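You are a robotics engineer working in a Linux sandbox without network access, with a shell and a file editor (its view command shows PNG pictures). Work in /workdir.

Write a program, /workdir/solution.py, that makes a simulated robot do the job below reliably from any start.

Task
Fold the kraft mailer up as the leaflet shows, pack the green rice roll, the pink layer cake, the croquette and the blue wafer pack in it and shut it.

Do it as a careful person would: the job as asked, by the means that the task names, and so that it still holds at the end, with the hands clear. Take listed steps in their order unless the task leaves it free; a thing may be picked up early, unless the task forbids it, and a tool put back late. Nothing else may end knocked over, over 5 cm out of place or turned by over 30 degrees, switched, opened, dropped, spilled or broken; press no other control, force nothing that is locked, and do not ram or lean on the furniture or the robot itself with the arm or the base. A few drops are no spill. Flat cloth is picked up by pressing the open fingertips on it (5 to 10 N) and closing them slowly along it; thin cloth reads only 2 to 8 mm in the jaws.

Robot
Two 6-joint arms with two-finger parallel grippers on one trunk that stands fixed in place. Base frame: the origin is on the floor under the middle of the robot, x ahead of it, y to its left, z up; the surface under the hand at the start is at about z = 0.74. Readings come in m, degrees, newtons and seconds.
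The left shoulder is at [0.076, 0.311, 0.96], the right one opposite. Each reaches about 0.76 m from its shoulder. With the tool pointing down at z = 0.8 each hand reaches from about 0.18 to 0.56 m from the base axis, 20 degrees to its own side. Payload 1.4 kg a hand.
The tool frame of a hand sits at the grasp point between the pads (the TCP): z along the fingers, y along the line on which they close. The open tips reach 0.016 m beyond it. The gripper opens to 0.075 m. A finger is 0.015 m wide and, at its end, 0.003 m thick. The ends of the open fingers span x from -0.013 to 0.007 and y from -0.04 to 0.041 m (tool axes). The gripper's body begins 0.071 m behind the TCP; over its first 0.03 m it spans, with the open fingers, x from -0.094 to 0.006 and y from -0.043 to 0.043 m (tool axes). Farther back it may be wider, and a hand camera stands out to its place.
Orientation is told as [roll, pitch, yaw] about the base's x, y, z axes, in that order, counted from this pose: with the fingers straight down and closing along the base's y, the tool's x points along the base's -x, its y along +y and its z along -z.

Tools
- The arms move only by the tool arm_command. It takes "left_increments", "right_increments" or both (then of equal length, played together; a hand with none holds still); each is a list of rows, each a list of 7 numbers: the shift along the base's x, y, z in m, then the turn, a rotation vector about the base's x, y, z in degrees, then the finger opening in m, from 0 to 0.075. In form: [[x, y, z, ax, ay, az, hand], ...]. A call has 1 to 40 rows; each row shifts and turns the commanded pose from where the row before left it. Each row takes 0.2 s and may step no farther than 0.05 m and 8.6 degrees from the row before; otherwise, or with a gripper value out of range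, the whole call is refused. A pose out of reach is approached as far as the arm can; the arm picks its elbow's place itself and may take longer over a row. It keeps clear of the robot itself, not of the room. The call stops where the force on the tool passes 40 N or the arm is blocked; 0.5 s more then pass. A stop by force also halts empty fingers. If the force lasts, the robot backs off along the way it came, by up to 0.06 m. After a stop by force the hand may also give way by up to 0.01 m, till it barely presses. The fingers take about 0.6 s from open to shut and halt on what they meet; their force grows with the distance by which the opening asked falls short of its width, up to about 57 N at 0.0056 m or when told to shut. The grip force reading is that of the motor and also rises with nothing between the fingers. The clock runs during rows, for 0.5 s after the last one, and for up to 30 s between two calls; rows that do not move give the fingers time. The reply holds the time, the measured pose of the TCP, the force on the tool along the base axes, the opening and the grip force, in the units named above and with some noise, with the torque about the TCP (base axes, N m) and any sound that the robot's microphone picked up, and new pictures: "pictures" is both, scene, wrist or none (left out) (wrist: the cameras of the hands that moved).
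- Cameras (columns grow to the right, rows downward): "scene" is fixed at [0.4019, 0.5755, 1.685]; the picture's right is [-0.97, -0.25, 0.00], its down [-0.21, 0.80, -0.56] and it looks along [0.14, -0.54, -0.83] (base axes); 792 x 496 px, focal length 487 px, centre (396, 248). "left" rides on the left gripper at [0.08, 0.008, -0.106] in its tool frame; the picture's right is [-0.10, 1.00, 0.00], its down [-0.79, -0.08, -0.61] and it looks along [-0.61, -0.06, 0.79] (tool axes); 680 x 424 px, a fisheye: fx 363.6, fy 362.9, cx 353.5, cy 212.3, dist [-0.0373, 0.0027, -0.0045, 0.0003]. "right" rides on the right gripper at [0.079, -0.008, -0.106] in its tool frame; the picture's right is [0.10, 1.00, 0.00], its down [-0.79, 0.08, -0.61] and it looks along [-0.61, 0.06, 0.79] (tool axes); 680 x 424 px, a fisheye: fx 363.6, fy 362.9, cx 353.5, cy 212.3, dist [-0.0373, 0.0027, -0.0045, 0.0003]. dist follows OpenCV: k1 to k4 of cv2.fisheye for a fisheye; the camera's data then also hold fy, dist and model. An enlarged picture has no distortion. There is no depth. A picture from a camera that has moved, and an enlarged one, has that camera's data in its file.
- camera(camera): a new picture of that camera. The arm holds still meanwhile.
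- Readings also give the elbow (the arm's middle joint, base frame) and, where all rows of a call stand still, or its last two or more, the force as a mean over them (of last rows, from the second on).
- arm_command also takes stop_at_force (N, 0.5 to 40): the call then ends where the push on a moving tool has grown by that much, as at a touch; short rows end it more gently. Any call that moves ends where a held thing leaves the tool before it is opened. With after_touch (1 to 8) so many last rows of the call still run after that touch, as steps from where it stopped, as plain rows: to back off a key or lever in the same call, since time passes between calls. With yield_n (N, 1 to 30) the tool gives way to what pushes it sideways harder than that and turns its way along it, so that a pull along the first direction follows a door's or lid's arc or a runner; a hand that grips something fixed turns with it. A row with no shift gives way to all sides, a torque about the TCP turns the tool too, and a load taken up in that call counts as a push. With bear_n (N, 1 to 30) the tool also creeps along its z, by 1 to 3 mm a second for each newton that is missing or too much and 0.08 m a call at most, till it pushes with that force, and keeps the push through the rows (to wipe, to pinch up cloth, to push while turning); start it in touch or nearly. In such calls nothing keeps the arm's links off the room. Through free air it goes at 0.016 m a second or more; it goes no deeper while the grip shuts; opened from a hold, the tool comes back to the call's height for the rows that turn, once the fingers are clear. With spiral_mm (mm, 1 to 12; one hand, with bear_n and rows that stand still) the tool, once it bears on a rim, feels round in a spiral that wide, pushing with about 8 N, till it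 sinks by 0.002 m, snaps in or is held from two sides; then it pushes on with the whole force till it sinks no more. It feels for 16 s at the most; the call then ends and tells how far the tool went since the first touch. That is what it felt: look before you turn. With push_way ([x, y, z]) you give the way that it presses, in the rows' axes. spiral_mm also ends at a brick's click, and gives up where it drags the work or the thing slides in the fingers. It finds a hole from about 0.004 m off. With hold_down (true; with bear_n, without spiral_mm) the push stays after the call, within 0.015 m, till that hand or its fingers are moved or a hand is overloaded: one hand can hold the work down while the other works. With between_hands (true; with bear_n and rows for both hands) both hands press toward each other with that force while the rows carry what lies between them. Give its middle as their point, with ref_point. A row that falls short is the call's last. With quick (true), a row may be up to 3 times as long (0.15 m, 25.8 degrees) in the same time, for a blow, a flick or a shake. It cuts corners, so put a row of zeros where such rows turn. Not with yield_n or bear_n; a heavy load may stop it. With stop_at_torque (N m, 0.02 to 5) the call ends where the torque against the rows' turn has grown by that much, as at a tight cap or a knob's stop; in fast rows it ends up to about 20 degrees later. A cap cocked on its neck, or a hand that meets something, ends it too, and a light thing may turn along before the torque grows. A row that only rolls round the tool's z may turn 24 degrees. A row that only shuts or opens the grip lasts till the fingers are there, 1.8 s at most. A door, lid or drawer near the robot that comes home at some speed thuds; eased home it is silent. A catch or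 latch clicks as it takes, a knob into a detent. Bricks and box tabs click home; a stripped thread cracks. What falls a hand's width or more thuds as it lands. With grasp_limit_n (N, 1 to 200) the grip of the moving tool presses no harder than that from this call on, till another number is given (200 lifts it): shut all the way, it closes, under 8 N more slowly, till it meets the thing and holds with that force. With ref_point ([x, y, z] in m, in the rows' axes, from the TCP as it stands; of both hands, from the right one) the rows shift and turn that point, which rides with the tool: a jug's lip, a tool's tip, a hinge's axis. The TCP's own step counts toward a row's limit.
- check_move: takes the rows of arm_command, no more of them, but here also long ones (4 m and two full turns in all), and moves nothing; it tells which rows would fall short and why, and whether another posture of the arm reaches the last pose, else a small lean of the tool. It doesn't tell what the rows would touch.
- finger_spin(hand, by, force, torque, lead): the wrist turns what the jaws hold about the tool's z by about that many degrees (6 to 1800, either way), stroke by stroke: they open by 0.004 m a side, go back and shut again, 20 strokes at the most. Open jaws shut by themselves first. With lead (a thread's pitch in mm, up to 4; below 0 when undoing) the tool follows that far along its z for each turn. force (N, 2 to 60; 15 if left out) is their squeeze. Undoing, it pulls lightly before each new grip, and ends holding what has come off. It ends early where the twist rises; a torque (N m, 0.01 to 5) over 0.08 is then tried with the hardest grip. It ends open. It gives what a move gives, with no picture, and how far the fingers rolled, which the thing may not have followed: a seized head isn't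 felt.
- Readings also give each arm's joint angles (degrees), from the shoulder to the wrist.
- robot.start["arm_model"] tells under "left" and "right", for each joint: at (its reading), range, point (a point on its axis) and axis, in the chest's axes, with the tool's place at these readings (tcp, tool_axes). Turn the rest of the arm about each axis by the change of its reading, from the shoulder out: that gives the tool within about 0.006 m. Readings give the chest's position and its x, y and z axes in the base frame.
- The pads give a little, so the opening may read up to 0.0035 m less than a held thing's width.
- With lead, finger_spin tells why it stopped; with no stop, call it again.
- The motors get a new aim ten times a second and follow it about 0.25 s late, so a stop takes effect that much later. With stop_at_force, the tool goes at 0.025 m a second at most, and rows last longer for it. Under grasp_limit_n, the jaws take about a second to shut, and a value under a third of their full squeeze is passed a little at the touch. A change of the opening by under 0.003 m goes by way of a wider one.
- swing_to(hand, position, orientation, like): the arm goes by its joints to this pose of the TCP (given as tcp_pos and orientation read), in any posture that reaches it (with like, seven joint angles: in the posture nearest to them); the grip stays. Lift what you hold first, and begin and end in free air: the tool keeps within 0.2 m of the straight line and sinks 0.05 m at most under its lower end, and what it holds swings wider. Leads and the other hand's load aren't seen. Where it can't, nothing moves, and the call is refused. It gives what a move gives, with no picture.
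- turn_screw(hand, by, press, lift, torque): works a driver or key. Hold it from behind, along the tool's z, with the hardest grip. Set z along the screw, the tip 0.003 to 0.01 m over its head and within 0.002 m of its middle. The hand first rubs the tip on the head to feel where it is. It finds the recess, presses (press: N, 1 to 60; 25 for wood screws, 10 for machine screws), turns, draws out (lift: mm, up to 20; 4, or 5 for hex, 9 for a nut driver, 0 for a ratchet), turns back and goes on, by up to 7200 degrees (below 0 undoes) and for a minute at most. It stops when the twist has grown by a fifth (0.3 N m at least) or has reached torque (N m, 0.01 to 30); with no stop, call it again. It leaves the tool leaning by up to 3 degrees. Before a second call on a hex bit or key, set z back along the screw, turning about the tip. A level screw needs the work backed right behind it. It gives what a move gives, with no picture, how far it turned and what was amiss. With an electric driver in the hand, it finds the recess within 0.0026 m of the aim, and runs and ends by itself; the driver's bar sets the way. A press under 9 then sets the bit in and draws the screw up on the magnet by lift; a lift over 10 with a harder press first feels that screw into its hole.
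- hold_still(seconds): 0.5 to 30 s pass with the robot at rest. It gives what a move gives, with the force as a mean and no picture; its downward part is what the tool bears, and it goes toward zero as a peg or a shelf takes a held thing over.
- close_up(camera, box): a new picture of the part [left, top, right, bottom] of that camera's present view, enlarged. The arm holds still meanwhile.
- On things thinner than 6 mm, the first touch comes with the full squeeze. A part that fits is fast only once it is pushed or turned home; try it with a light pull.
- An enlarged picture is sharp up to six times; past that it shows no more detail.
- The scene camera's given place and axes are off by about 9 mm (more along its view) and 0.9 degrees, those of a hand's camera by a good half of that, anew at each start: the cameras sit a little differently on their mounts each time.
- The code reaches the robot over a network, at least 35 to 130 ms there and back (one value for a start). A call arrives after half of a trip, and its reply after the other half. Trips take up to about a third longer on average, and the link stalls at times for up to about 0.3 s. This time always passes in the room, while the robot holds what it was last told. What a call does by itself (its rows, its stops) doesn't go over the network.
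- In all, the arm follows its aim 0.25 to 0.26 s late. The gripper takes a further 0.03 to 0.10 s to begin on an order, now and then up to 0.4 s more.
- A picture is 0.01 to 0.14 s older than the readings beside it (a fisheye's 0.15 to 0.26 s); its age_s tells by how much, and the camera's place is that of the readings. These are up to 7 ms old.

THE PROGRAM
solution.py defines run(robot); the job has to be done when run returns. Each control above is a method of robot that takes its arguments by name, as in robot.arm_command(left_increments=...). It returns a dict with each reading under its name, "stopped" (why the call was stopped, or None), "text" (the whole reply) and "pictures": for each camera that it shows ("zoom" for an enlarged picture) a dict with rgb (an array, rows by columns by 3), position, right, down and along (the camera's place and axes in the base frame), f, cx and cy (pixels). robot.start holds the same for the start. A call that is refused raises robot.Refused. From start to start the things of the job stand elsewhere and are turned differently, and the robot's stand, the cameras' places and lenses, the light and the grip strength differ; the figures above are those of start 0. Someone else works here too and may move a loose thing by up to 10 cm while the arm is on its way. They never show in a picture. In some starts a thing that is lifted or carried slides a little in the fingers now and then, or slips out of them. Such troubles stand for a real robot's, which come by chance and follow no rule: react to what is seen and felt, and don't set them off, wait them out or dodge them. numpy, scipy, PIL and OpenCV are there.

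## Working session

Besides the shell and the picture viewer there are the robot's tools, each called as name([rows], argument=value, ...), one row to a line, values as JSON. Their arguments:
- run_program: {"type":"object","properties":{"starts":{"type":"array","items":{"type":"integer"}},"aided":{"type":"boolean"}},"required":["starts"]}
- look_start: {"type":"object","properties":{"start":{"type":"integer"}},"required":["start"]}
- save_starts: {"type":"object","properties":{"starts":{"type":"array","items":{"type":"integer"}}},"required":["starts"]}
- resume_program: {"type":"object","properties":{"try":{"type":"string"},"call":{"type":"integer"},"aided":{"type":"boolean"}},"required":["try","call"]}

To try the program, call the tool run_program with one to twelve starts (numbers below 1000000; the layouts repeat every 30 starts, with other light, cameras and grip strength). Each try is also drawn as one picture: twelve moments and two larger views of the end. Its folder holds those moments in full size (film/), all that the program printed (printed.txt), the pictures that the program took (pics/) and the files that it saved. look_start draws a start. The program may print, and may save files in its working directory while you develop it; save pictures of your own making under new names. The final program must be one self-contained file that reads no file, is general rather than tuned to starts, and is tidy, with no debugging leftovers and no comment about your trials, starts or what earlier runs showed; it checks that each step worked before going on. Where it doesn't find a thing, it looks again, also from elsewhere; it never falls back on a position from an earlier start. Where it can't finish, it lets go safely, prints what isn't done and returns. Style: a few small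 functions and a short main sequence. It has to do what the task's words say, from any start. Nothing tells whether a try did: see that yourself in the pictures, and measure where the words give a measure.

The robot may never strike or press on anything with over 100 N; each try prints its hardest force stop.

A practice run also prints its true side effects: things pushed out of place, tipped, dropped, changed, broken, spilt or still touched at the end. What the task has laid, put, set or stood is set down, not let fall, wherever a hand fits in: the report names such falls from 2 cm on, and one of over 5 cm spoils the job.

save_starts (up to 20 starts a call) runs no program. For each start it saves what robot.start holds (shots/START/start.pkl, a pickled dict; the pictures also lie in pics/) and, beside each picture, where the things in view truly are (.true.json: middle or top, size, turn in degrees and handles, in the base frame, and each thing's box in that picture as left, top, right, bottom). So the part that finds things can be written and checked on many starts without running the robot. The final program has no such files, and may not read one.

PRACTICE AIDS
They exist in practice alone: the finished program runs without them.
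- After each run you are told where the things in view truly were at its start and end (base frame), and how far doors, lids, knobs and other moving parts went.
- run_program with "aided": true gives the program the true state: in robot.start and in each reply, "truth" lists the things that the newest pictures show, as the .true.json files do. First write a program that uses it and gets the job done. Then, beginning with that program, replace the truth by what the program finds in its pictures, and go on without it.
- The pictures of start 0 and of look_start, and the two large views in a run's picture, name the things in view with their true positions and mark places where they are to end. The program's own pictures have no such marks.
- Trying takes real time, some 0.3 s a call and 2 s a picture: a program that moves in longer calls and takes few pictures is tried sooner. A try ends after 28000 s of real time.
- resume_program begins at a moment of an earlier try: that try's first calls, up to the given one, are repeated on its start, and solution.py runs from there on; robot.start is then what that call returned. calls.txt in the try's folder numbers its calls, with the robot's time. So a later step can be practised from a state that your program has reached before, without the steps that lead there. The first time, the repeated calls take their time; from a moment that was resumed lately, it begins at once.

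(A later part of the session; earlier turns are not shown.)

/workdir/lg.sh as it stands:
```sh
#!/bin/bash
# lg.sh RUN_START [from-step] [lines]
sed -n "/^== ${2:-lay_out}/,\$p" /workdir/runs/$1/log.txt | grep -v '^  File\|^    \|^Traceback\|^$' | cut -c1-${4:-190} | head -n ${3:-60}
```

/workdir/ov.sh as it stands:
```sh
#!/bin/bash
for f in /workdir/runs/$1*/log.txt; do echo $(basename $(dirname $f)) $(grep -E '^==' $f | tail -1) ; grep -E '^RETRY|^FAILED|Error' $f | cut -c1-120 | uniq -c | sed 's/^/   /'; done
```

run_program(starts=[121,126,146,124,133,134,135,138,139,140], aided=true)

```text
start 121: the program ran to its end; ended at 846 s after 547 calls; force stops 0; side effects: none; picture: runs/118_start121/film.png
truly, at the start (base frame, m): kraft mailer middle [0.5, -0.096, 0.741], turned 49.0 degrees; green rice roll middle [0.456, 0.337, 0.754], turned 56.0 degrees; kraft mailer inside top [0.497, -0.093, 0.742], turned 49.0 degrees; pink layer cake middle [0.393, 0.386, 0.754], turned 47.0 degrees; croquette middle [0.48, -0.408, 0.754], turned -115.0 degrees; blue wafer pack middle [0.555, -0.438, 0.753], turned -106.0 degrees; kraft mailer left back ear middle [0.359, -0.124, 0.741], turned to 0.0 degrees (shut 90.0, open 0.0); kraft mailer left wall top middle [0.397, -0.213, 0.741], turned to 0.0 degrees (shut 90.0, open 0.0); kraft mailer left outer wall middle [0.419, -0.188, 0.741], turned to -0.0 degrees (shut 90.0, open 0.0); kraft mailer left inner wall middle [0.375, -0.238, 0.741], turned to 0.0 degrees (shut 90.0, open 0.0); kraft mailer left lid wing middle [0.296, -0.058, 0.741], turned to 0.0 degrees (shut 90.0, open 0.0); kraft mailer left front ear middle [0.49, -0.24, 0.741], turned to -0.0 degrees (shut 90.0, open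 0.0); kraft mailer back wall middle [0.434, -0.037, 0.741], turned to -0.0 degrees (shut 90.0, open 0.0); kraft mailer lid middle [0.368, 0.021, 0.741], turned to -0.0 degrees (shut 90.0, open 0.0); kraft mailer front wall middle [0.567, -0.154, 0.741], turned to 0.0 degrees (shut 90.0, open 0.0); snack tray middle [0.425, 0.361, 0.745], turned 52.0 degrees
truly, at the end (base frame, m): kraft mailer right wall top middle [0.398, -0.081, 0.803], turned to 86.7 degrees (shut 90.0, open 0.0); kraft mailer left wall top middle [0.409, 0.099, 0.803], turned to 89.8 degrees (shut 90.0, open 0.0); kraft mailer right outer wall middle [0.397, -0.083, 0.772], turned to 89.6 degrees (shut 90.0, open 0.0); snack tray middle [0.426, 0.36, 0.745], turned 52.0 degrees; kraft mailer left outer wall middle [0.409, 0.101, 0.772], turned to 89.6 degrees (shut 90.0, open 0.0); kraft mailer left lid wing middle [0.408, 0.093, 0.778], turned to 89.1 degrees (shut 90.0, open 0.0); kraft mailer right inner wall middle [0.398, -0.078, 0.773], turned to 92.6 degrees (shut 90.0, open 0.0); kraft mailer right front ear middle [0.362, -0.078, 0.773], turned to 89.5 degrees (shut 90.0, open 0.0); kraft mailer left inner wall middle [0.409, 0.096, 0.773], turned to 89.5 degrees (shut 90.0, open 0.0); kraft mailer right lid wing middle [0.398, -0.069, 0.778], turned to 103.2 degrees (shut 90.0, open 0.0); kraft mailer lid middle [0.404, 0.009, 0.801], turned to 91.1 degrees (shut 90.0, open 0.0); kraft mailer front wall middle [0.342, 0.013, 0.771], turned to 84.2 degrees (shut 90.0, open 0.0); kraft mailer tuck flap middle [0.347, 0.013, 0.771], turned to 88.4 degrees (shut 90.0, open 0.0); snack tray middle [0.519, -0.423, 0.745], turned -112.0 degrees
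truly, parts that move: kraft mailer left back ear turns from 90 (shut) to 0 (open) degrees: 0 at the start, -11.5 to 172 on the way, 89.9 at the end; kraft mailer left wall top turns from 90 (shut) to 0 (open) degrees: 0 at the start, -0.1 to 100.4 on the way, 89.8 at the end; kraft mailer left outer wall turns from 90 (shut) to 0 (open) degrees: -0 at the start, -0.2 to 90.4 on the way, 89.6 at the end; kraft mailer left inner wall turns from 90 (shut) to 0 (open) degrees: 0 at the start, -0.1 to 108.1 on the way, 89.5 at the end; kraft mailer left lid wing turns from 90 (shut) to 0 (open) degrees: 0 at the start, -1.4 to 108.6 on the way, 89.1 at the end; kraft mailer left front ear turns from 90 (shut) to 0 (open) degrees: -0 at the start, -81.2 to 169.3 on the way, 89.7 at the end; kraft mailer back wall turns from 90 (shut) to 0 (open) degrees: -0 at the start, -1 to 143.7 on the way, 91 at the end; kraft mailer lid turns from 90 (shut) to 0 (open) degrees: -0 at the start, -6.3 to 91.2 on the way, 91.1 at the end
DONE

start 126: the program ran to its end; ended at 724 s after 485 calls; force stops 0; side effects: none; picture: runs/118_start126/film.png
truly, at the start (base frame, m): kraft mailer middle [0.43, 0.037, 0.741], turned -122.0 degrees; green rice roll middle [0.466, 0.374, 0.754], turned -94.0 degrees; kraft mailer inside top [0.433, 0.035, 0.742], turned -122.0 degrees; pink layer cake middle [0.545, 0.362, 0.754], turned -103.0 degrees; croquette middle [0.362, -0.321, 0.754], turned -151.0 degrees; blue wafer pack middle [0.405, -0.388, 0.753], turned -142.0 degrees; kraft mailer right inner wall middle [0.331, -0.125, 0.741], turned to 0.0 degrees (shut 90.0, open 0.0); kraft mailer right wall top middle [0.348, -0.097, 0.741], turned to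 0.0 degrees (shut 90.0, open 0.0); kraft mailer right outer wall middle [0.365, -0.068, 0.741], turned to -0.0 degrees (shut 90.0, open 0.0); kraft mailer front wall middle [0.354, 0.083, 0.741], turned to 0.0 degrees (shut 90.0, open 0.0); kraft mailer right front ear middle [0.295, -0.016, 0.741], turned to -0.0 degrees (shut 90.0, open 0.0); kraft mailer right back ear middle [0.444, -0.107, 0.741], turned to 0.0 degrees (shut 90.0, open 0.0); kraft mailer left front ear middle [0.415, 0.18, 0.741], turned to -0.0 degrees (shut 90.0, open 0.0); kraft mailer left outer wall middle [0.494, 0.141, 0.741], turned to -0.0 degrees (shut 90.0, open 0.0); kraft mailer right lid wing middle [0.526, -0.148, 0.741], turned to 0.0 degrees (shut 90.0, open 0.0); kraft mailer left wall top middle [0.511, 0.17, 0.741], turned to 0.0 degrees (shut 90.0, open 0.0)
truly, at the end (base frame, m): kraft mailer left wall top middle [0.448, 0.092, 0.803], turned to 88.6 degrees (shut 90.0, open 0.0); kraft mailer right wall top middle [0.436, -0.088, 0.803], turned to 87.3 degrees (shut 90.0, open 0.0); kraft mailer left outer wall middle [0.448, 0.094, 0.772], turned to 89.6 degrees (shut 90.0, open 0.0); kraft mailer left lid wing middle [0.447, 0.086, 0.778], turned to 89.1 degrees (shut 90.0, open 0.0); snack tray middle [0.384, -0.356, 0.745], turned -148.0 degrees; kraft mailer left inner wall middle [0.448, 0.089, 0.773], turned to 90.8 degrees (shut 90.0, open 0.0); kraft mailer right outer wall middle [0.436, -0.09, 0.772], turned to 89.6 degrees (shut 90.0, open 0.0); kraft mailer right inner wall middle [0.436, -0.085, 0.773], turned to 92.1 degrees (shut 90.0, open 0.0); kraft mailer right lid wing middle [0.436, -0.076, 0.778], turned to 103.2 degrees (shut 90.0, open 0.0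); snack tray middle [0.504, 0.368, 0.745], turned -98.0 degrees; kraft mailer lid middle [0.442, 0.002, 0.801], turned to 90.9 degrees (shut 90.0, open 0.0); kraft mailer front wall middle [0.381, 0.006, 0.771], turned to 84.1 degrees (shut 90.0, open 0.0); kraft mailer tuck flap middle [0.386, 0.006, 0.771], turned to 88.6 degrees (shut 90.0, open 0.0)
truly, parts that move: kraft mailer right inner wall turns from 90 (shut) to 0 (open) degrees: 0 at the start, -0.1 to 108.1 on the way, 92.1 at the end; kraft mailer right wall top turns from 90 (shut) to 0 (open) degrees: 0 at the start, -0.1 to 88 on the way, 87.3 at the end; kraft mailer right outer wall turns from 90 (shut) to 0 (open) degrees: -0 at the start, -0 to 90.3 on the way, 89.6 at the end; kraft mailer front wall turns from 90 (shut) to 0 (open) degrees: 0 at the start, 0 to 164.3 on the way, 84.1 at the end; kraft mailer right front ear turns from 90 (shut) to 0 (open) degrees: -0 at the start, -79.9 to 168.9 on the way, 89.6 at the end; kraft mailer right back ear turns from 90 (shut) to 0 (open) degrees: 0 at the start, -12.2 to 172 on the way, 89.6 at the end; kraft mailer left front ear turns from 90 (shut) to 0 (open) degrees: -0 at the start, -79.9 to 170.1 on the way, 89.7 at the end; kraft mailer left outer wall turns from 90 (shut) to 0 (open) degrees: -0 at the start, -0.3 to 90.3 on the way, 89.6 at the end
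DONE

start 146: the program ran to its end; ended at 704 s after 484 calls; force stops 0; side effects: none; picture: runs/118_start146/film.png
truly, at the start (base frame, m): kraft mailer middle [0.52, -0.1, 0.741], turned 28.0 degrees; green rice roll middle [0.566, 0.286, 0.754], turned -3.0 degrees; kraft mailer inside top [0.518, -0.096, 0.742], turned 28.0 degrees; pink layer cake middle [0.576, 0.366, 0.754], turned -11.0 degrees; croquette middle [0.629, -0.435, 0.754], turned 90.0 degrees; blue wafer pack middle [0.549, -0.439, 0.753], turned 99.0 degrees; kraft mailer left inner wall middle [0.353, -0.189, 0.741], turned to 0.0 degrees (shut 90.0, open 0.0); kraft mailer left wall top middle [0.382, -0.173, 0.741], turned to 0.0 degrees (shut 90.0, open 0.0); kraft mailer left outer wall middle [0.411, -0.158, 0.741], turned to -0.0 degrees (shut 90.0, open 0.0); kraft mailer left back ear middle [0.377, -0.077, 0.741], turned to 0.0 degrees (shut 90.0, open 0.0); kraft mailer left front ear middle [0.459, -0.231, 0.741], turned to -0.0 degrees (shut 90.0, open 0.0); kraft mailer tuck flap middle [0.397, 0.131, 0.741], turned to -0.0 degrees (shut 90.0, open 0.0); kraft mailer left lid wing middle [0.342, 0.007, 0.741], turned to 0.0 degrees (shut 90.0, open 0.0); kraft mailer lid middle [0.437, 0.056, 0.741], turned to 0.0 degrees (shut 90.0, open 0.0); kraft mailer back wall middle [0.478, -0.021, 0.741], turned to -0.0 degrees (shut 90.0, open 0.0); kraft mailer front wall middle [0.562, -0.178, 0.741], turned to 0.0 degrees (shut 90.0, open 0.0)
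truly, at the end (base frame, m): kraft mailer left wall top middle [0.429, 0.1, 0.803], turned to 90.0 degrees (shut 90.0, open 0.0); kraft mailer right wall top middle [0.429, -0.08, 0.803], turned to 88.9 degrees (shut 90.0, open 0.0); kraft mailer left outer wall middle [0.429, 0.102, 0.772], turned to 89.6 degrees (shut 90.0, open 0.0); kraft mailer right outer wall middle [0.429, -0.082, 0.772], turned to 89.6 degrees (shut 90.0, open 0.0); kraft mailer left lid wing middle [0.428, 0.094, 0.778], turned to 89.1 degrees (shut 90.0, open 0.0); kraft mailer left inner wall middle [0.429, 0.097, 0.773], turned to 89.4 degrees (shut 90.0, open 0.0); kraft mailer right inner wall middle [0.429, -0.077, 0.773], turned to 91.2 degrees (shut 90.0, open 0.0); kraft mailer right lid wing middle [0.428, -0.068, 0.778], turned to 103.2 degrees (shut 90.0, open 0.0); snack tray middle [0.571, 0.327, 0.745], turned -7.0 degrees; kraft mailer lid middle [0.429, 0.01, 0.801], turned to 91.0 degrees (shut 90.0, open 0.0); kraft mailer front wall middle [0.368, 0.01, 0.771], turned to 84.3 degrees (shut 90.0, open 0.0); snack tray middle [0.593, -0.437, 0.745], turned 93.0 degrees
truly, parts that move: kraft mailer left inner wall turns from 90 (shut) to 0 (open) degrees: 0 at the start, 0 to 107.5 on the way, 89.4 at the end; kraft mailer left wall top turns from 90 (shut) to 0 (open) degrees: 0 at the start, -0.1 to 96.3 on the way, 90 at the end; kraft mailer left outer wall turns from 90 (shut) to 0 (open) degrees: -0 at the start, -0.1 to 90 on the way, 89.6 at the end; kraft mailer left back ear turns from 90 (shut) to 0 (open) degrees: 0 at the start, -9.8 to 172 on the way, 89.9 at the end; kraft mailer left front ear turns from 90 (shut) to 0 (open) degrees: -0 at the start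, -80.3 to 168.9 on the way, 89.6 at the end; kraft mailer tuck flap turns from 90 (shut) to 0 (open) degrees: -0 at the start, -0 to 116.8 on the way, 88.5 at the end; kraft mailer left lid wing turns from 90 (shut) to 0 (open) degrees: 0 at the start, -1.6 to 110.5 on the way, 89.1 at the end; kraft mailer lid turns from 90 (shut) to 0 (open) degrees: 0 at the start, -3.8 to 91 on the way, 91 at the end
DONE

start 124: the program ran to its end; ended at 341 s after 185 calls; force stops 1, the hardest at 40 N; side effects: none; picture: runs/118_start124/film.png
truly, at the start (base frame, m): kraft mailer middle [0.509, -0.027, 0.741], turned 101.0 degrees; green rice roll middle [0.351, 0.265, 0.754], turned -37.0 degrees; kraft mailer inside top [0.505, -0.028, 0.742], turned 101.0 degrees; pink layer cake middle [0.403, 0.326, 0.754], turned -46.0 degrees; croquette middle [0.375, -0.527, 0.754], turned -72.0 degrees; blue wafer pack middle [0.45, -0.499, 0.753], turned -63.0 degrees; kraft mailer right lid wing middle [0.313, 0.043, 0.741], turned to 0.0 degrees (shut 90.0, open 0.0); kraft mailer right back ear middle [0.401, 0.069, 0.741], turned to 0.0 degrees (shut 90.0, open 0.0); kraft mailer lid middle [0.336, -0.061, 0.741], turned to 0.0 degrees (shut 90.0, open 0.0); kraft mailer right wall top middle [0.479, 0.126, 0.741], turned to 0.0 degrees (shut 90.0, open 0.0); kraft mailer right outer wall middle [0.485, 0.094, 0.741], turned to -0.0 degrees (shut 90.0, open 0.0); kraft mailer right inner wall middle [0.472, 0.159, 0.741], turned to 0.0 degrees (shut 90.0, open 0.0); kraft mailer back wall middle [0.422, -0.044, 0.741], turned to -0.0 degrees (shut 90.0, open 0.0); kraft mailer tuck flap middle [0.253, -0.078, 0.741], turned to -0.0 degrees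 (shut 90.0, open 0.0); kraft mailer left lid wing middle [0.355, -0.166, 0.741], turned to 0.0 degrees (shut 90.0, open 0.0); snack tray middle [0.377, 0.296, 0.745], turned -41.0 degrees
truly, at the end (base frame, m): kraft mailer middle [0.373, -0.015, 0.741], turned -179.0 degrees; green rice roll middle [0.351, 0.265, 0.754], turned -37.0 degrees; kraft mailer inside top [0.373, -0.019, 0.742], turned -179.0 degrees; pink layer cake middle [0.403, 0.326, 0.754], turned -46.0 degrees; croquette middle [0.375, -0.527, 0.754], turned -72.0 degrees; blue wafer pack middle [0.45, -0.499, 0.753], turned -63.0 degrees; kraft mailer tuck flap middle [0.374, -0.101, 0.895], turned to -27.5 degrees (shut 90.0, open 0.0); snack tray middle [0.377, 0.296, 0.745], turned -41.0 degrees; kraft mailer lid middle [0.374, -0.114, 0.813], turned to 91.2 degrees (shut 90.0, open 0.0); kraft mailer front wall middle [0.371, 0.071, 0.754], turned to 25.1 degrees (shut 90.0, open 0.0); kraft mailer right lid wing middle [0.267, -0.116, 0.815], turned to -1.3 degrees (shut 90.0, open 0.0); kraft mailer right front ear middle [0.256, 0.068, 0.754], turned to 0.2 degrees (shut 90.0, open 0.0); kraft mailer left lid wing middle [0.481, -0.112, 0.815], turned to -1.3 degrees (shut 90.0, open 0.0); kraft mailer left front ear middle [0.486, 0.072, 0.754], turned to 0.3 degrees (shut 90.0, open 0.0); kraft mailer back wall middle [0.374, -0.102, 0.75], turned to 17.1 degrees (shut 90.0, open 0.0); snack tray middle [0.412, -0.513, 0.745], turned -69.0 degrees
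truly, parts that move: kraft mailer right lid wing turns from 90 (shut) to 0 (open) degrees: 0 at the start, -6.5 to 1 on the way, -1.3 at the end; kraft mailer right back ear turns from 90 (shut) to 0 (open) degrees: 0 at the start, 0 to 1 on the way, 0.7 at the end; kraft mailer lid turns from 90 (shut) to 0 (open) degrees: 0 at the start, -0.1 to 147.5 on the way, 91.2 at the end; kraft mailer right wall top turns from 90 (shut) to 0 (open) degrees: 0 at the start, -0.1 to 0 on the way, -0.1 at the end; kraft mailer right outer wall turns from 90 (shut) to 0 (open) degrees: -0 at the start, -0 to 0.2 on the way, 0.1 at the end; kraft mailer right inner wall turns from 90 (shut) to 0 (open) degrees: 0 at the start, 0 to 0 on the way, -0 at the end; kraft mailer back wall turns from 90 (shut) to 0 (open) degrees: -0 at the start, -0 to 47.3 on the way, 17.1 at the end; kraft mailer tuck flap turns from 90 (shut) to 0 (open) degrees: -0 at the start, -52.6 to 1.5 on the way, -27.5 at the end
FAILED turn_round the left hand cannot reach where it is needed

start 133: the program ran to its end; ended at 684 s after 457 calls; force stops 0; side effects: none; picture: runs/118_start133/film.png
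truly, at the start (base frame, m): kraft mailer middle [0.347, -0.047, 0.741], turned -139.0 degrees; green rice roll middle [0.446, 0.334, 0.754], turned -113.0 degrees; kraft mailer inside top [0.35, -0.05, 0.742], turned -139.0 degrees; pink layer cake middle [0.518, 0.298, 0.754], turned -122.0 degrees; croquette middle [0.399, -0.447, 0.754], turned -110.0 degrees; blue wafer pack middle [0.475, -0.471, 0.753], turned -101.0 degrees; kraft mailer right back ear middle [0.319, -0.188, 0.741], turned to 0.0 degrees (shut 90.0, open 0.0); kraft mailer left front ear middle [0.375, 0.095, 0.741], turned to -0.0 degrees (shut 90.0, open 0.0); kraft mailer right lid wing middle [0.385, -0.251, 0.741], turned to 0.0 degrees (shut 90.0, open 0.0); kraft mailer front wall middle [0.288, 0.02, 0.741], turned to 0.0 degrees (shut 90.0, open 0.0); kraft mailer right wall top middle [0.23, -0.15, 0.741], turned to -0.0 degrees (shut 90.0, open 0.0); kraft mailer right outer wall middle [0.255, -0.128, 0.741], turned to -0.0 degrees (shut 90.0, open 0.0); kraft mailer right inner wall middle [0.205, -0.172, 0.741], turned to -0.0 degrees (shut 90.0, open 0.0); kraft mailer left outer wall middle [0.439, 0.035, 0.741], turned to -0.0 degrees (shut 90.0, open 0.0); kraft mailer back wall middle [0.406, -0.113, 0.741], turned to -0.0 degrees (shut 90.0, open 0.0); kraft mailer lid middle [0.464, -0.179, 0.741], turned to 0.0 degrees (shut 90.0, open 0.0)
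truly, at the end (base frame, m): kraft mailer right wall top middle [0.445, -0.079, 0.803], turned to 91.2 degrees (shut 90.0, open 0.0); kraft mailer left wall top middle [0.452, 0.1, 0.803], turned to 88.0 degrees (shut 90.0, open 0.0); snack tray middle [0.482, 0.315, 0.745], turned -116.0 degrees; kraft mailer right outer wall middle [0.445, -0.081, 0.772], turned to 89.6 degrees (shut 90.0, open 0.0); kraft mailer right inner wall middle [0.445, -0.076, 0.772], turned to 88.1 degrees (shut 90.0, open 0.0); kraft mailer right lid wing middle [0.444, -0.067, 0.778], turned to 103.2 degrees (shut 90.0, open 0.0); kraft mailer left outer wall middle [0.452, 0.103, 0.772], turned to 89.6 degrees (shut 90.0, open 0.0); kraft mailer left inner wall middle [0.452, 0.097, 0.773], turned to 91.4 degrees (shut 90.0, open 0.0); kraft mailer lid middle [0.448, 0.011, 0.801], turned to 90.8 degrees (shut 90.0, open 0.0); snack tray middle [0.437, -0.459, 0.745], turned -107.0 degrees; kraft mailer front wall middle [0.389, 0.013, 0.772], turned to 87.1 degrees (shut 90.0, open 0.0); kraft mailer tuck flap middle [0.392, 0.013, 0.771], turned to 88.7 degrees (shut 90.0, open 0.0); leaflet middle [0.81, -0.045, 0.873], turned -89.0 degrees
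truly, parts that move: kraft mailer right back ear turns from 90 (shut) to 0 (open) degrees: 0 at the start, -9.8 to 172 on the way, 89.5 at the end; kraft mailer left front ear turns from 90 (shut) to 0 (open) degrees: -0 at the start, -79.9 to 169 on the way, 89.5 at the end; kraft mailer right lid wing turns from 90 (shut) to 0 (open) degrees: 0 at the start, -0.9 to 172 on the way, 103.2 at the end; kraft mailer front wall turns from 90 (shut) to 0 (open) degrees: 0 at the start, 0 to 164.3 on the way, 87.1 at the end; kraft mailer right wall top turns from 90 (shut) to 0 (open) degrees: -0 at the start, -0.2 to 100.1 on the way, 91.2 at the end; kraft mailer right outer wall turns from 90 (shut) to 0 (open) degrees: -0 at the start, -0 to 89.8 on the way, 89.6 at the end; kraft mailer right inner wall turns from 90 (shut) to 0 (open) degrees: -0 at the start, -0.2 to 107.5 on the way, 88.1 at the end; kraft mailer left outer wall turns from 90 (shut) to 0 (open) degrees: -0 at the start, -0 to 90.3 on the way, 89.6 at the end
DONE

start 134: the program ran to its end; ended at 717 s after 406 calls; force stops 2, the hardest at 40 N; side effects: none; picture: runs/118_start134/film.png
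truly, at the start (base frame, m): kraft mailer middle [0.347, 0.019, 0.741], turned 47.0 degrees; green rice roll middle [0.268, 0.458, 0.754], turned -104.0 degrees; kraft mailer inside top [0.344, 0.022, 0.742], turned 47.0 degrees; pink layer cake middle [0.344, 0.434, 0.754], turned -113.0 degrees; croquette middle [0.411, -0.361, 0.754], turned -83.0 degrees; blue wafer pack middle [0.49, -0.347, 0.753], turned -74.0 degrees; kraft mailer left front ear middle [0.333, -0.124, 0.741], turned to -0.0 degrees (shut 90.0, open 0.0); kraft mailer left outer wall middle [0.263, -0.071, 0.741], turned to -0.0 degrees (shut 90.0, open 0.0); kraft mailer left wall top middle [0.241, -0.095, 0.741], turned to 0.0 degrees (shut 90.0, open 0.0); kraft mailer left inner wall middle [0.218, -0.119, 0.741], turned to 0.0 degrees (shut 90.0, open 0.0); snack tray middle [0.306, 0.446, 0.745], turned -108.0 degrees; kraft mailer front wall middle [0.412, -0.041, 0.741], turned to 0.0 degrees (shut 90.0, open 0.0); kraft mailer left back ear middle [0.205, -0.005, 0.741], turned to 0.0 degrees (shut 90.0, open 0.0); kraft mailer back wall middle [0.282, 0.08, 0.741], turned to -0.0 degrees (shut 90.0, open 0.0); kraft mailer right front ear middle [0.49, 0.044, 0.741], turned to -0.0 degrees (shut 90.0, open 0.0); kraft mailer right outer wall middle [0.431, 0.109, 0.741], turned to -0.0 degrees (shut 90.0, open 0.0)
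truly, at the end (base frame, m): kraft mailer middle [0.409, 0.101, 0.741], turned -113.0 degrees; green rice roll middle [0.268, 0.458, 0.754], turned -104.0 degrees; kraft mailer inside top [0.413, 0.099, 0.742], turned -113.0 degrees; pink layer cake middle [0.344, 0.434, 0.754], turned -113.0 degrees; croquette middle [0.411, -0.361, 0.754], turned -83.0 degrees; blue wafer pack middle [0.49, -0.347, 0.753], turned -74.0 degrees; kraft mailer right lid wing middle [0.469, -0.04, 0.849], turned to 0.5 degrees (shut 90.0, open 0.0); kraft mailer right wall top middle [0.359, -0.02, 0.792], turned to 31.9 degrees (shut 90.0, open 0.0); kraft mailer right inner wall middle [0.369, 0.006, 0.805], turned to 75.1 degrees (shut 90.0, open 0.0); kraft mailer right back ear middle [0.415, 0.0, 0.778], turned to 88.0 degrees (shut 90.0, open 0.0); kraft mailer right outer wall middle [0.366, -0.002, 0.765], turned to 51.5 degrees (shut 90.0, open 0.0); snack tray middle [0.306, 0.446, 0.745], turned -108.0 degrees; kraft mailer left front ear middle [0.414, 0.194, 0.77], turned to 92.9 degrees (shut 90.0, open 0.0); kraft mailer right front ear middle [0.345, 0.03, 0.77], turned to 89.6 degrees (shut 90.0, open 0.0); kraft mailer left inner wall middle [0.482, 0.275, 0.742], turned to 0.8 degrees (shut 90.0, open 0.0); kraft mailer left wall top middle [0.469, 0.245, 0.741], turned to 0.9 degrees (shut 90.0, open 0.0)
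truly, parts that move: kraft mailer left front ear turns from 90 (shut) to 0 (open) degrees: -0 at the start, -78.3 to 169.1 on the way, 92.9 at the end; kraft mailer left outer wall turns from 90 (shut) to 0 (open) degrees: -0 at the start, -0.5 to 9.6 on the way, 0.2 at the end; kraft mailer left wall top turns from 90 (shut) to 0 (open) degrees: 0 at the start, 0 to 0.9 on the way, 0.9 at the end; kraft mailer left inner wall turns from 90 (shut) to 0 (open) degrees: 0 at the start, -0.1 to 1 on the way, 0.8 at the end; kraft mailer front wall turns from 90 (shut) to 0 (open) degrees: 0 at the start, 0 to 163.9 on the way, 91.2 at the end; kraft mailer left back ear turns from 90 (shut) to 0 (open) degrees: 0 at the start, -8.3 to 172 on the way, 96.8 at the end; kraft mailer back wall turns from 90 (shut) to 0 (open) degrees: -0 at the start, -1 to 142.1 on the way, 68.8 at the end; kraft mailer right front ear turns from 90 (shut) to 0 (open) degrees: -0 at the start, -79 to 168.7 on the way, 89.6 at the end
FAILED first_side the tabs of the right wall did not click home

start 135: the program ran to its end; ended at 799 s after 495 calls; force stops 0; side effects: none; picture: runs/118_start135/film.png
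truly, at the start (base frame, m): kraft mailer middle [0.432, 0.083, 0.741], turned -72.0 degrees; green rice roll middle [0.443, 0.393, 0.754], turned -84.0 degrees; kraft mailer inside top [0.436, 0.085, 0.742], turned -72.0 degrees; pink layer cake middle [0.523, 0.396, 0.754], turned -93.0 degrees; croquette middle [0.41, -0.343, 0.754], turned 159.0 degrees; blue wafer pack middle [0.385, -0.419, 0.753], turned 168.0 degrees; kraft mailer right front ear middle [0.384, -0.053, 0.741], turned to -0.0 degrees (shut 90.0, open 0.0); kraft mailer right wall top middle [0.48, -0.065, 0.741], turned to 0.0 degrees (shut 90.0, open 0.0); kraft mailer right inner wall middle [0.49, -0.096, 0.741], turned to 0.0 degrees (shut 90.0, open 0.0); kraft mailer right outer wall middle [0.47, -0.033, 0.741], turned to -0.0 degrees (shut 90.0, open 0.0); kraft mailer front wall middle [0.348, 0.056, 0.741], turned to 0.0 degrees (shut 90.0, open 0.0); kraft mailer right back ear middle [0.551, 0.001, 0.741], turned to 0.0 degrees (shut 90.0, open 0.0); snack tray middle [0.398, -0.381, 0.745], turned 162.0 degrees; snack tray middle [0.483, 0.395, 0.745], turned -88.0 degrees; kraft mailer left front ear middle [0.313, 0.166, 0.741], turned to -0.0 degrees (shut 90.0, open 0.0); kraft mailer left inner wall middle [0.374, 0.263, 0.741], turned to 0.0 degrees (shut 90.0, open 0.0)
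truly, at the end (base frame, m): kraft mailer right wall top middle [0.449, -0.082, 0.803], turned to 87.0 degrees (shut 90.0, open 0.0); kraft mailer left wall top middle [0.45, 0.097, 0.803], turned to 88.1 degrees (shut 90.0, open 0.0); kraft mailer right front ear middle [0.414, -0.082, 0.773], turned to 89.5 degrees (shut 90.0, open 0.0); kraft mailer right outer wall middle [0.449, -0.084, 0.772], turned to 89.6 degrees (shut 90.0, open 0.0); kraft mailer right inner wall middle [0.449, -0.079, 0.773], turned to 92.3 degrees (shut 90.0, open 0.0); kraft mailer right lid wing middle [0.449, -0.071, 0.778], turned to 103.2 degrees (shut 90.0, open 0.0); kraft mailer left front ear middle [0.415, 0.097, 0.773], turned to 89.5 degrees (shut 90.0, open 0.0); kraft mailer left outer wall middle [0.45, 0.1, 0.772], turned to 89.6 degrees (shut 90.0, open 0.0); kraft mailer left lid wing middle [0.45, 0.092, 0.778], turned to 89.1 degrees (shut 90.0, open 0.0); kraft mailer left inner wall middle [0.45, 0.095, 0.773], turned to 91.2 degrees (shut 90.0, open 0.0); snack tray middle [0.398, -0.381, 0.745], turned 162.0 degrees; snack tray middle [0.483, 0.395, 0.745], turned -88.0 degrees; kraft mailer lid middle [0.45, 0.008, 0.801], turned to 91.2 degrees (shut 90.0, open 0.0); kraft mailer front wall middle [0.389, 0.008, 0.771], turned to 84.1 degrees (shut 90.0, open 0.0)
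truly, parts that move: kraft mailer right front ear turns from 90 (shut) to 0 (open) degrees: -0 at the start, -80.1 to 169.7 on the way, 89.5 at the end; kraft mailer right wall top turns from 90 (shut) to 0 (open) degrees: 0 at the start, 0 to 92.4 on the way, 87 at the end; kraft mailer right inner wall turns from 90 (shut) to 0 (open) degrees: 0 at the start, 0 to 107.6 on the way, 92.3 at the end; kraft mailer right outer wall turns from 90 (shut) to 0 (open) degrees: -0 at the start, -0 to 90.4 on the way, 89.6 at the end; kraft mailer front wall turns from 90 (shut) to 0 (open) degrees: 0 at the start, 0 to 164.3 on the way, 84.1 at the end; kraft mailer right back ear turns from 90 (shut) to 0 (open) degrees: 0 at the start, -8.2 to 172 on the way, 89.8 at the end; kraft mailer left front ear turns from 90 (shut) to 0 (open) degrees: -0 at the start, -80.1 to 168.4 on the way, 89.5 at the end; kraft mailer left inner wall turns from 90 (shut) to 0 (open) degrees: 0 at the start, -0.1 to 108.9 on the way, 91.2 at the end
DONE

start 138: the program ran to its end; ended at 194 s after 120 calls; force stops 0; side effects: none; picture: runs/118_start138/film.png
truly, at the start (base frame, m): kraft mailer middle [0.355, 0.057, 0.741], turned -51.0 degrees; green rice roll middle [0.422, 0.463, 0.754], turned -168.0 degrees; kraft mailer inside top [0.359, 0.059, 0.742], turned -51.0 degrees; pink layer cake middle [0.433, 0.384, 0.754], turned -177.0 degrees; croquette middle [0.289, -0.334, 0.754], turned -71.0 degrees; blue wafer pack middle [0.364, -0.304, 0.753], turned -62.0 degrees; kraft mailer right front ear middle [0.361, -0.088, 0.741], turned to -0.0 degrees (shut 90.0, open 0.0); kraft mailer front wall middle [0.287, 0.001, 0.741], turned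 to 0.0 degrees (shut 90.0, open 0.0); kraft mailer right outer wall middle [0.433, -0.038, 0.741], turned to -0.0 degrees (shut 90.0, open 0.0); kraft mailer left outer wall middle [0.278, 0.152, 0.741], turned to -0.0 degrees (shut 90.0, open 0.0); kraft mailer right wall top middle [0.454, -0.064, 0.741], turned to 0.0 degrees (shut 90.0, open 0.0); kraft mailer left wall top middle [0.257, 0.178, 0.741], turned to 0.0 degrees (shut 90.0, open 0.0); kraft mailer left back ear middle [0.35, 0.201, 0.741], turned to 0.0 degrees (shut 90.0, open 0.0); kraft mailer left inner wall middle [0.236, 0.203, 0.741], turned to 0.0 degrees (shut 90.0, open 0.0); kraft mailer right inner wall middle [0.475, -0.09, 0.741], turned to 0.0 degrees (shut 90.0, open 0.0); kraft mailer left front ear middle [0.215, 0.091, 0.741], turned to -0.0 degrees (shut 90.0, open 0.0)
truly, at the end (base frame, m): kraft mailer middle [0.379, -0.137, 0.741], turned 17.0 degrees; green rice roll middle [0.422, 0.463, 0.754], turned -168.0 degrees; kraft mailer inside top [0.377, -0.134, 0.742], turned 17.0 degrees; pink layer cake middle [0.433, 0.384, 0.754], turned -177.0 degrees; croquette middle [0.289, -0.336, 0.754], turned -72.0 degrees; blue wafer pack middle [0.364, -0.306, 0.753], turned -63.0 degrees; kraft mailer tuck flap middle [0.353, -0.051, 0.942], turned to 0.3 degrees (shut 90.0, open 0.0); kraft mailer right lid wing middle [0.459, -0.033, 0.86], turned to 0.7 degrees (shut 90.0, open 0.0); kraft mailer lid middle [0.357, -0.064, 0.858], turned to 0.3 degrees (shut 90.0, open 0.0); snack tray middle [0.326, -0.321, 0.745], turned -69.0 degrees; kraft mailer left lid wing middle [0.254, -0.094, 0.86], turned to 0.5 degrees (shut 90.0, open 0.0); kraft mailer left front ear middle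 [0.292, -0.251, 0.755], turned to 0.4 degrees (shut 90.0, open 0.0); kraft mailer back wall middle [0.361, -0.077, 0.772], turned to 80.8 degrees (shut 90.0, open 0.0); kraft mailer right back ear middle [0.471, -0.044, 0.77], turned to -0.8 degrees (shut 90.0, open 0.0); kraft mailer front wall middle [0.403, -0.219, 0.756], turned to 28.6 degrees (shut 90.0, open 0.0); kraft mailer left back ear middle [0.25, -0.11, 0.77], turned to -0.8 degrees (shut 90.0, open 0.0)
truly, parts that move: kraft mailer right front ear turns from 90 (shut) to 0 (open) degrees: -0 at the start, -0 to 0.2 on the way, 0.2 at the end; kraft mailer front wall turns from 90 (shut) to 0 (open) degrees: 0 at the start, 0 to 80.3 on the way, 28.6 at the end; kraft mailer right outer wall turns from 90 (shut) to 0 (open) degrees: -0 at the start, -0 to 0.6 on the way, 0.6 at the end; kraft mailer left outer wall turns from 90 (shut) to 0 (open) degrees: -0 at the start, -0 to 0.2 on the way, 0.2 at the end; kraft mailer right wall top turns from 90 (shut) to 0 (open) degrees: 0 at the start, -0.9 to 0.2 on the way, 0 at the end; kraft mailer left wall top turns from 90 (shut) to 0 (open) degrees: 0 at the start, 0 to 0 on the way, -0 at the end; kraft mailer left back ear turns from 90 (shut) to 0 (open) degrees: 0 at the start, -12.5 to 0.6 on the way, -0.8 at the end; kraft mailer left inner wall turns from 90 (shut) to 0 (open) degrees: 0 at the start, 0 to 0 on the way, 0 at the end
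FAILED turn_round the right hand cannot reach where it is needed

start 139: the program ran to its end; ended at 857 s after 545 calls; force stops 1, the hardest at 40 N; side effects: none; picture: runs/118_start139/film.png
truly, at the start (base frame, m): kraft mailer middle [0.396, -0.081, 0.741], turned -86.0 degrees; green rice roll middle [0.576, 0.345, 0.754], turned 115.0 degrees; kraft mailer inside top [0.4, -0.081, 0.742], turned -86.0 degrees; pink layer cake middle [0.502, 0.317, 0.754], turned 106.0 degrees; croquette middle [0.551, -0.355, 0.754], turned 136.0 degrees; blue wafer pack middle [0.498, -0.414, 0.753], turned 145.0 degrees; snack tray middle [0.539, 0.331, 0.745], turned 111.0 degrees; snack tray middle [0.524, -0.385, 0.745], turned 139.0 degrees; kraft mailer right inner wall middle [0.411, -0.27, 0.741], turned to 0.0 degrees (shut 90.0, open 0.0); guava juice bottle middle [0.4, 0.84, 0.794], turned -115.0 degrees; kraft mailer right wall top middle [0.408, -0.237, 0.741], turned to 0.0 degrees (shut 90.0, open 0.0); kraft mailer right front ear middle [0.318, -0.203, 0.741], turned to -0.0 degrees (shut 90.0, open 0.0); kraft mailer right outer wall middle [0.406, -0.204, 0.741], turned to -0.0 degrees (shut 90.0, open 0.0); kraft mailer left inner wall middle [0.382, 0.107, 0.741], turned to 0.0 degrees (shut 90.0, open 0.0)
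truly, at the end (base frame, m): kraft mailer right wall top middle [0.425, -0.088, 0.803], turned to 88.8 degrees (shut 90.0, open 0.0); kraft mailer left wall top middle [0.439, 0.091, 0.803], turned to 86.7 degrees (shut 90.0, open 0.0); kraft mailer right outer wall middle [0.425, -0.09, 0.772], turned to 89.6 degrees (shut 90.0, open 0.0); kraft mailer right inner wall middle [0.425, -0.085, 0.773], turned to 90.6 degrees (shut 90.0, open 0.0); kraft mailer left outer wall middle [0.439, 0.094, 0.772], turned to 89.6 degrees (shut 90.0, open 0.0); kraft mailer right lid wing middle [0.425, -0.076, 0.778], turned to 103.2 degrees (shut 90.0, open 0.0); kraft mailer left inner wall middle [0.439, 0.088, 0.773], turned to 92.6 degrees (shut 90.0, open 0.0); snack tray middle [0.539, 0.331, 0.745], turned 111.0 degrees; snack tray middle [0.525, -0.384, 0.745], turned 138.0 degrees; kraft mailer lid middle [0.432, 0.002, 0.801], turned to 91.0 degrees (shut 90.0, open 0.0); kraft mailer front wall middle [0.371, 0.006, 0.771], turned to 84.1 degrees (shut 90.0, open 0.0)
truly, parts that move: kraft mailer right inner wall turns from 90 (shut) to 0 (open) degrees: 0 at the start, 0 to 107.3 on the way, 90.6 at the end; kraft mailer right wall top turns from 90 (shut) to 0 (open) degrees: 0 at the start, 0 to 100.2 on the way, 88.8 at the end; kraft mailer right front ear turns from 90 (shut) to 0 (open) degrees: -0 at the start, -76.5 to 169.4 on the way, 89.6 at the end; kraft mailer right outer wall turns from 90 (shut) to 0 (open) degrees: -0 at the start, -0 to 90.4 on the way, 89.6 at the end; kraft mailer left inner wall turns from 90 (shut) to 0 (open) degrees: 0 at the start, -0.1 to 108.2 on the way, 92.6 at the end; kraft mailer right back ear turns from 90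 (shut) to 0 (open) degrees: 0 at the start, -13.7 to 172 on the way, 89.8 at the end; kraft mailer front wall turns from 90 (shut) to 0 (open) degrees: 0 at the start, 0 to 164.1 on the way, 84.1 at the end; kraft mailer left wall top turns from 90 (shut) to 0 (open) degrees: 0 at the start, 0 to 90.1 on the way, 86.7 at the end
DONE

start 140: the program ran to its end; ended at 854 s after 556 calls; force stops 0; side effects: none; picture: runs/118_start140/film.png
truly, at the start (base frame, m): kraft mailer middle [0.558, -0.081, 0.741], turned 134.0 degrees; green rice roll middle [0.528, 0.333, 0.754], turned 151.0 degrees; kraft mailer inside top [0.555, -0.084, 0.742], turned 134.0 degrees; pink layer cake middle [0.484, 0.266, 0.754], turned 142.0 degrees; croquette middle [0.556, -0.425, 0.754], turned 146.0 degrees; blue wafer pack middle [0.515, -0.494, 0.753], turned 155.0 degrees; kraft mailer tuck flap middle [0.369, -0.262, 0.741], turned to -0.0 degrees (shut 90.0, open 0.0); kraft mailer lid middle [0.43, -0.204, 0.741], turned to 0.0 degrees (shut 90.0, open 0.0); kraft mailer right lid wing middle [0.355, -0.127, 0.741], turned to 0.0 degrees (shut 90.0, open 0.0); kraft mailer back wall middle [0.493, -0.143, 0.741], turned to -0.0 degrees (shut 90.0, open 0.0); kraft mailer left lid wing middle [0.503, -0.282, 0.741], turned to 0.0 degrees (shut 90.0, open 0.0); kraft mailer right back ear middle [0.415, -0.059, 0.741], turned to 0.0 degrees (shut 90.0, open 0.0); kraft mailer left back ear middle [0.574, -0.225, 0.741], turned to 0.0 degrees (shut 90.0, open 0.0); kraft mailer right outer wall middle [0.473, 0.008, 0.741], turned to -0.0 degrees (shut 90.0, open 0.0); kraft mailer right wall top middle [0.45, 0.032, 0.741], turned to 0.0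 degrees (shut 90.0, open 0.0); snack tray middle [0.506, 0.3, 0.745], turned 147.0 degrees
truly, at the end (base frame, m): kraft mailer left wall top middle [0.449, 0.084, 0.803], turned to 87.0 degrees (shut 90.0, open 0.0); kraft mailer right wall top middle [0.424, -0.094, 0.803], turned to 90.9 degrees (shut 90.0, open 0.0); kraft mailer left front ear middle [0.414, 0.088, 0.773], turned to 89.6 degrees (shut 90.0, open 0.0); kraft mailer left outer wall middle [0.449, 0.086, 0.772], turned to 89.6 degrees (shut 90.0, open 0.0); snack tray middle [0.507, 0.297, 0.745], turned 147.0 degrees; kraft mailer left inner wall middle [0.449, 0.081, 0.773], turned to 92.3 degrees (shut 90.0, open 0.0); kraft mailer right outer wall middle [0.424, -0.096, 0.772], turned to 89.6 degrees (shut 90.0, open 0.0); kraft mailer right inner wall middle [0.425, -0.091, 0.772], turned to 88.4 degrees (shut 90.0, open 0.0); kraft mailer right front ear middle [0.389, -0.089, 0.773], turned to 89.6 degrees (shut 90.0, open 0.0); kraft mailer right lid wing middle [0.425, -0.083, 0.778], turned to 103.2 degrees (shut 90.0, open 0.0); kraft mailer lid middle [0.437, -0.005, 0.801], turned to 90.9 degrees (shut 90.0, open 0.0); kraft mailer front wall middle [0.376, 0.003, 0.772], turned to 84.4 degrees (shut 90.0, open 0.0); snack tray middle [0.537, -0.457, 0.745], turned 149.0 degrees
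truly, parts that move: kraft mailer tuck flap turns from 90 (shut) to 0 (open) degrees: -0 at the start, -0 to 114.8 on the way, 88.6 at the end; kraft mailer lid turns from 90 (shut) to 0 (open) degrees: 0 at the start, -5.5 to 90.9 on the way, 90.9 at the end; kraft mailer right lid wing turns from 90 (shut) to 0 (open) degrees: 0 at the start, -1.5 to 172 on the way, 103.2 at the end; kraft mailer back wall turns from 90 (shut) to 0 (open) degrees: -0 at the start, -0.9 to 144.7 on the way, 91.2 at the end; kraft mailer left lid wing turns from 90 (shut) to 0 (open) degrees: 0 at the start, -1.5 to 106.2 on the way, 89.1 at the end; kraft mailer right back ear turns from 90 (shut) to 0 (open) degrees: 0 at the start, -13.6 to 172 on the way, 89.9 at the end; kraft mailer left back ear turns from 90 (shut) to 0 (open) degrees: 0 at the start, -13.6 to 172 on the way, 89.8 at the end; kraft mailer right outer wall turns from 90 (shut) to 0 (open) degrees: -0 at the start, -0.1 to 89.8 on the way, 89.6 at the end
DONE
```

```bash
cd /workdir && ./ov.sh 118 && ./lg.sh 118_start124 crease_front 70 200
```

```text
118_start121 == end 547
118_start124 == turn_round 151
         1 RETRY lay_out a hand was stopped on its way
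         1 RETRY turn_round the left fingers landed on an edge
         2 RETRY turn_round the left hand cannot reach where it is needed
         1 FAILED the left hand cannot reach where it is needed
118_start126 == end 485
118_start133 == end 457
118_start134 == first_side 241
         1 RETRY turn_round a hand was stopped on its way
         1 RETRY first_side a hand could not get to where it is needed
         2 RETRY first_side the tabs of the right wall did not click home
         1 FAILED the tabs of the right wall did not click home
118_start135 == end 495
118_start138 == turn_round 89
         3 RETRY turn_round the right hand cannot reach where it is needed
         1 FAILED the right hand cannot reach where it is needed
118_start139 == end 545
         1 RETRY crease_front the front wall could not be lifted off the table
         1 RETRY turn_round a hand was stopped on its way
118_start140 == end 556
         1 RETRY crease_front the front wall could not be lifted off the table
118_start146 == end 484
== crease_front 67
73 l104 0.93 E(372,-14,-178) T-E(0,-4,0)
scoop 18
scoop 16
scoop 10
scoop 10
scoop 16
scoop 20
scoop 18
scoop 17
104 l114 1.00 E(375,-17,-179) T-E(-3,-1,1)
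scoop 10
scoop 19
scoop 11
scoop 11
scoop 7
125 l107 1.00 E(375,-18,-179) T-E(-3,0,1) front 33/33
== raise_back 127
131 l146 r121 0.97 E(376,-18,-179) T-E(-4,0,1)
142 l68 r70 0.95 E(374,-16,-179) T-E(-1,1,0) front 25/25 back 5/3 lid 5/5
151 l33 r28 0.87 E(375,-15,-180) T-E(-2,0,1) back 17/78 lid 91/-1 tuck -28/1
== turn_round 151
154 l46 0.49 E(375,-16,-180) T-E(-2,1,1) tuck -28/1
take left front [ -1.4   3.6 -14.5]
RETRY turn_round the left fingers landed on an edge
165 l30 r75 s100 0.79>0.84 JUMP {'x': -35, 'y': -44, 'front': -52} E(342,-58,-179) T-E(31,43,0) front 25/-28 back 17/76 lid 91/-1 tuck -28/1 beR 1/-7
  MISS 165 left 0.059 [ -4.  53. 156. -88.  32.  33.]
RETRY turn_round the left hand cannot reach where it is needed
175 l31 r68 s96 0.87 E(342,-57,-180) T-E(31,42,1) front 25/-14 back 17/77 lid 91/-1 tuck -28/0
  MISS 175 left 0.046 [ -3.  63. 140. -88.  19.  55.]
RETRY turn_round the left hand cannot reach where it is needed
185 l34 r65 s96 0.87 E(347,-58,-180) T-E(26,43,1) front 25/-20 back 17/77 lid 91/-0 tuck -28/1 feR 0/10
FAILED the left hand cannot reach where it is needed
```

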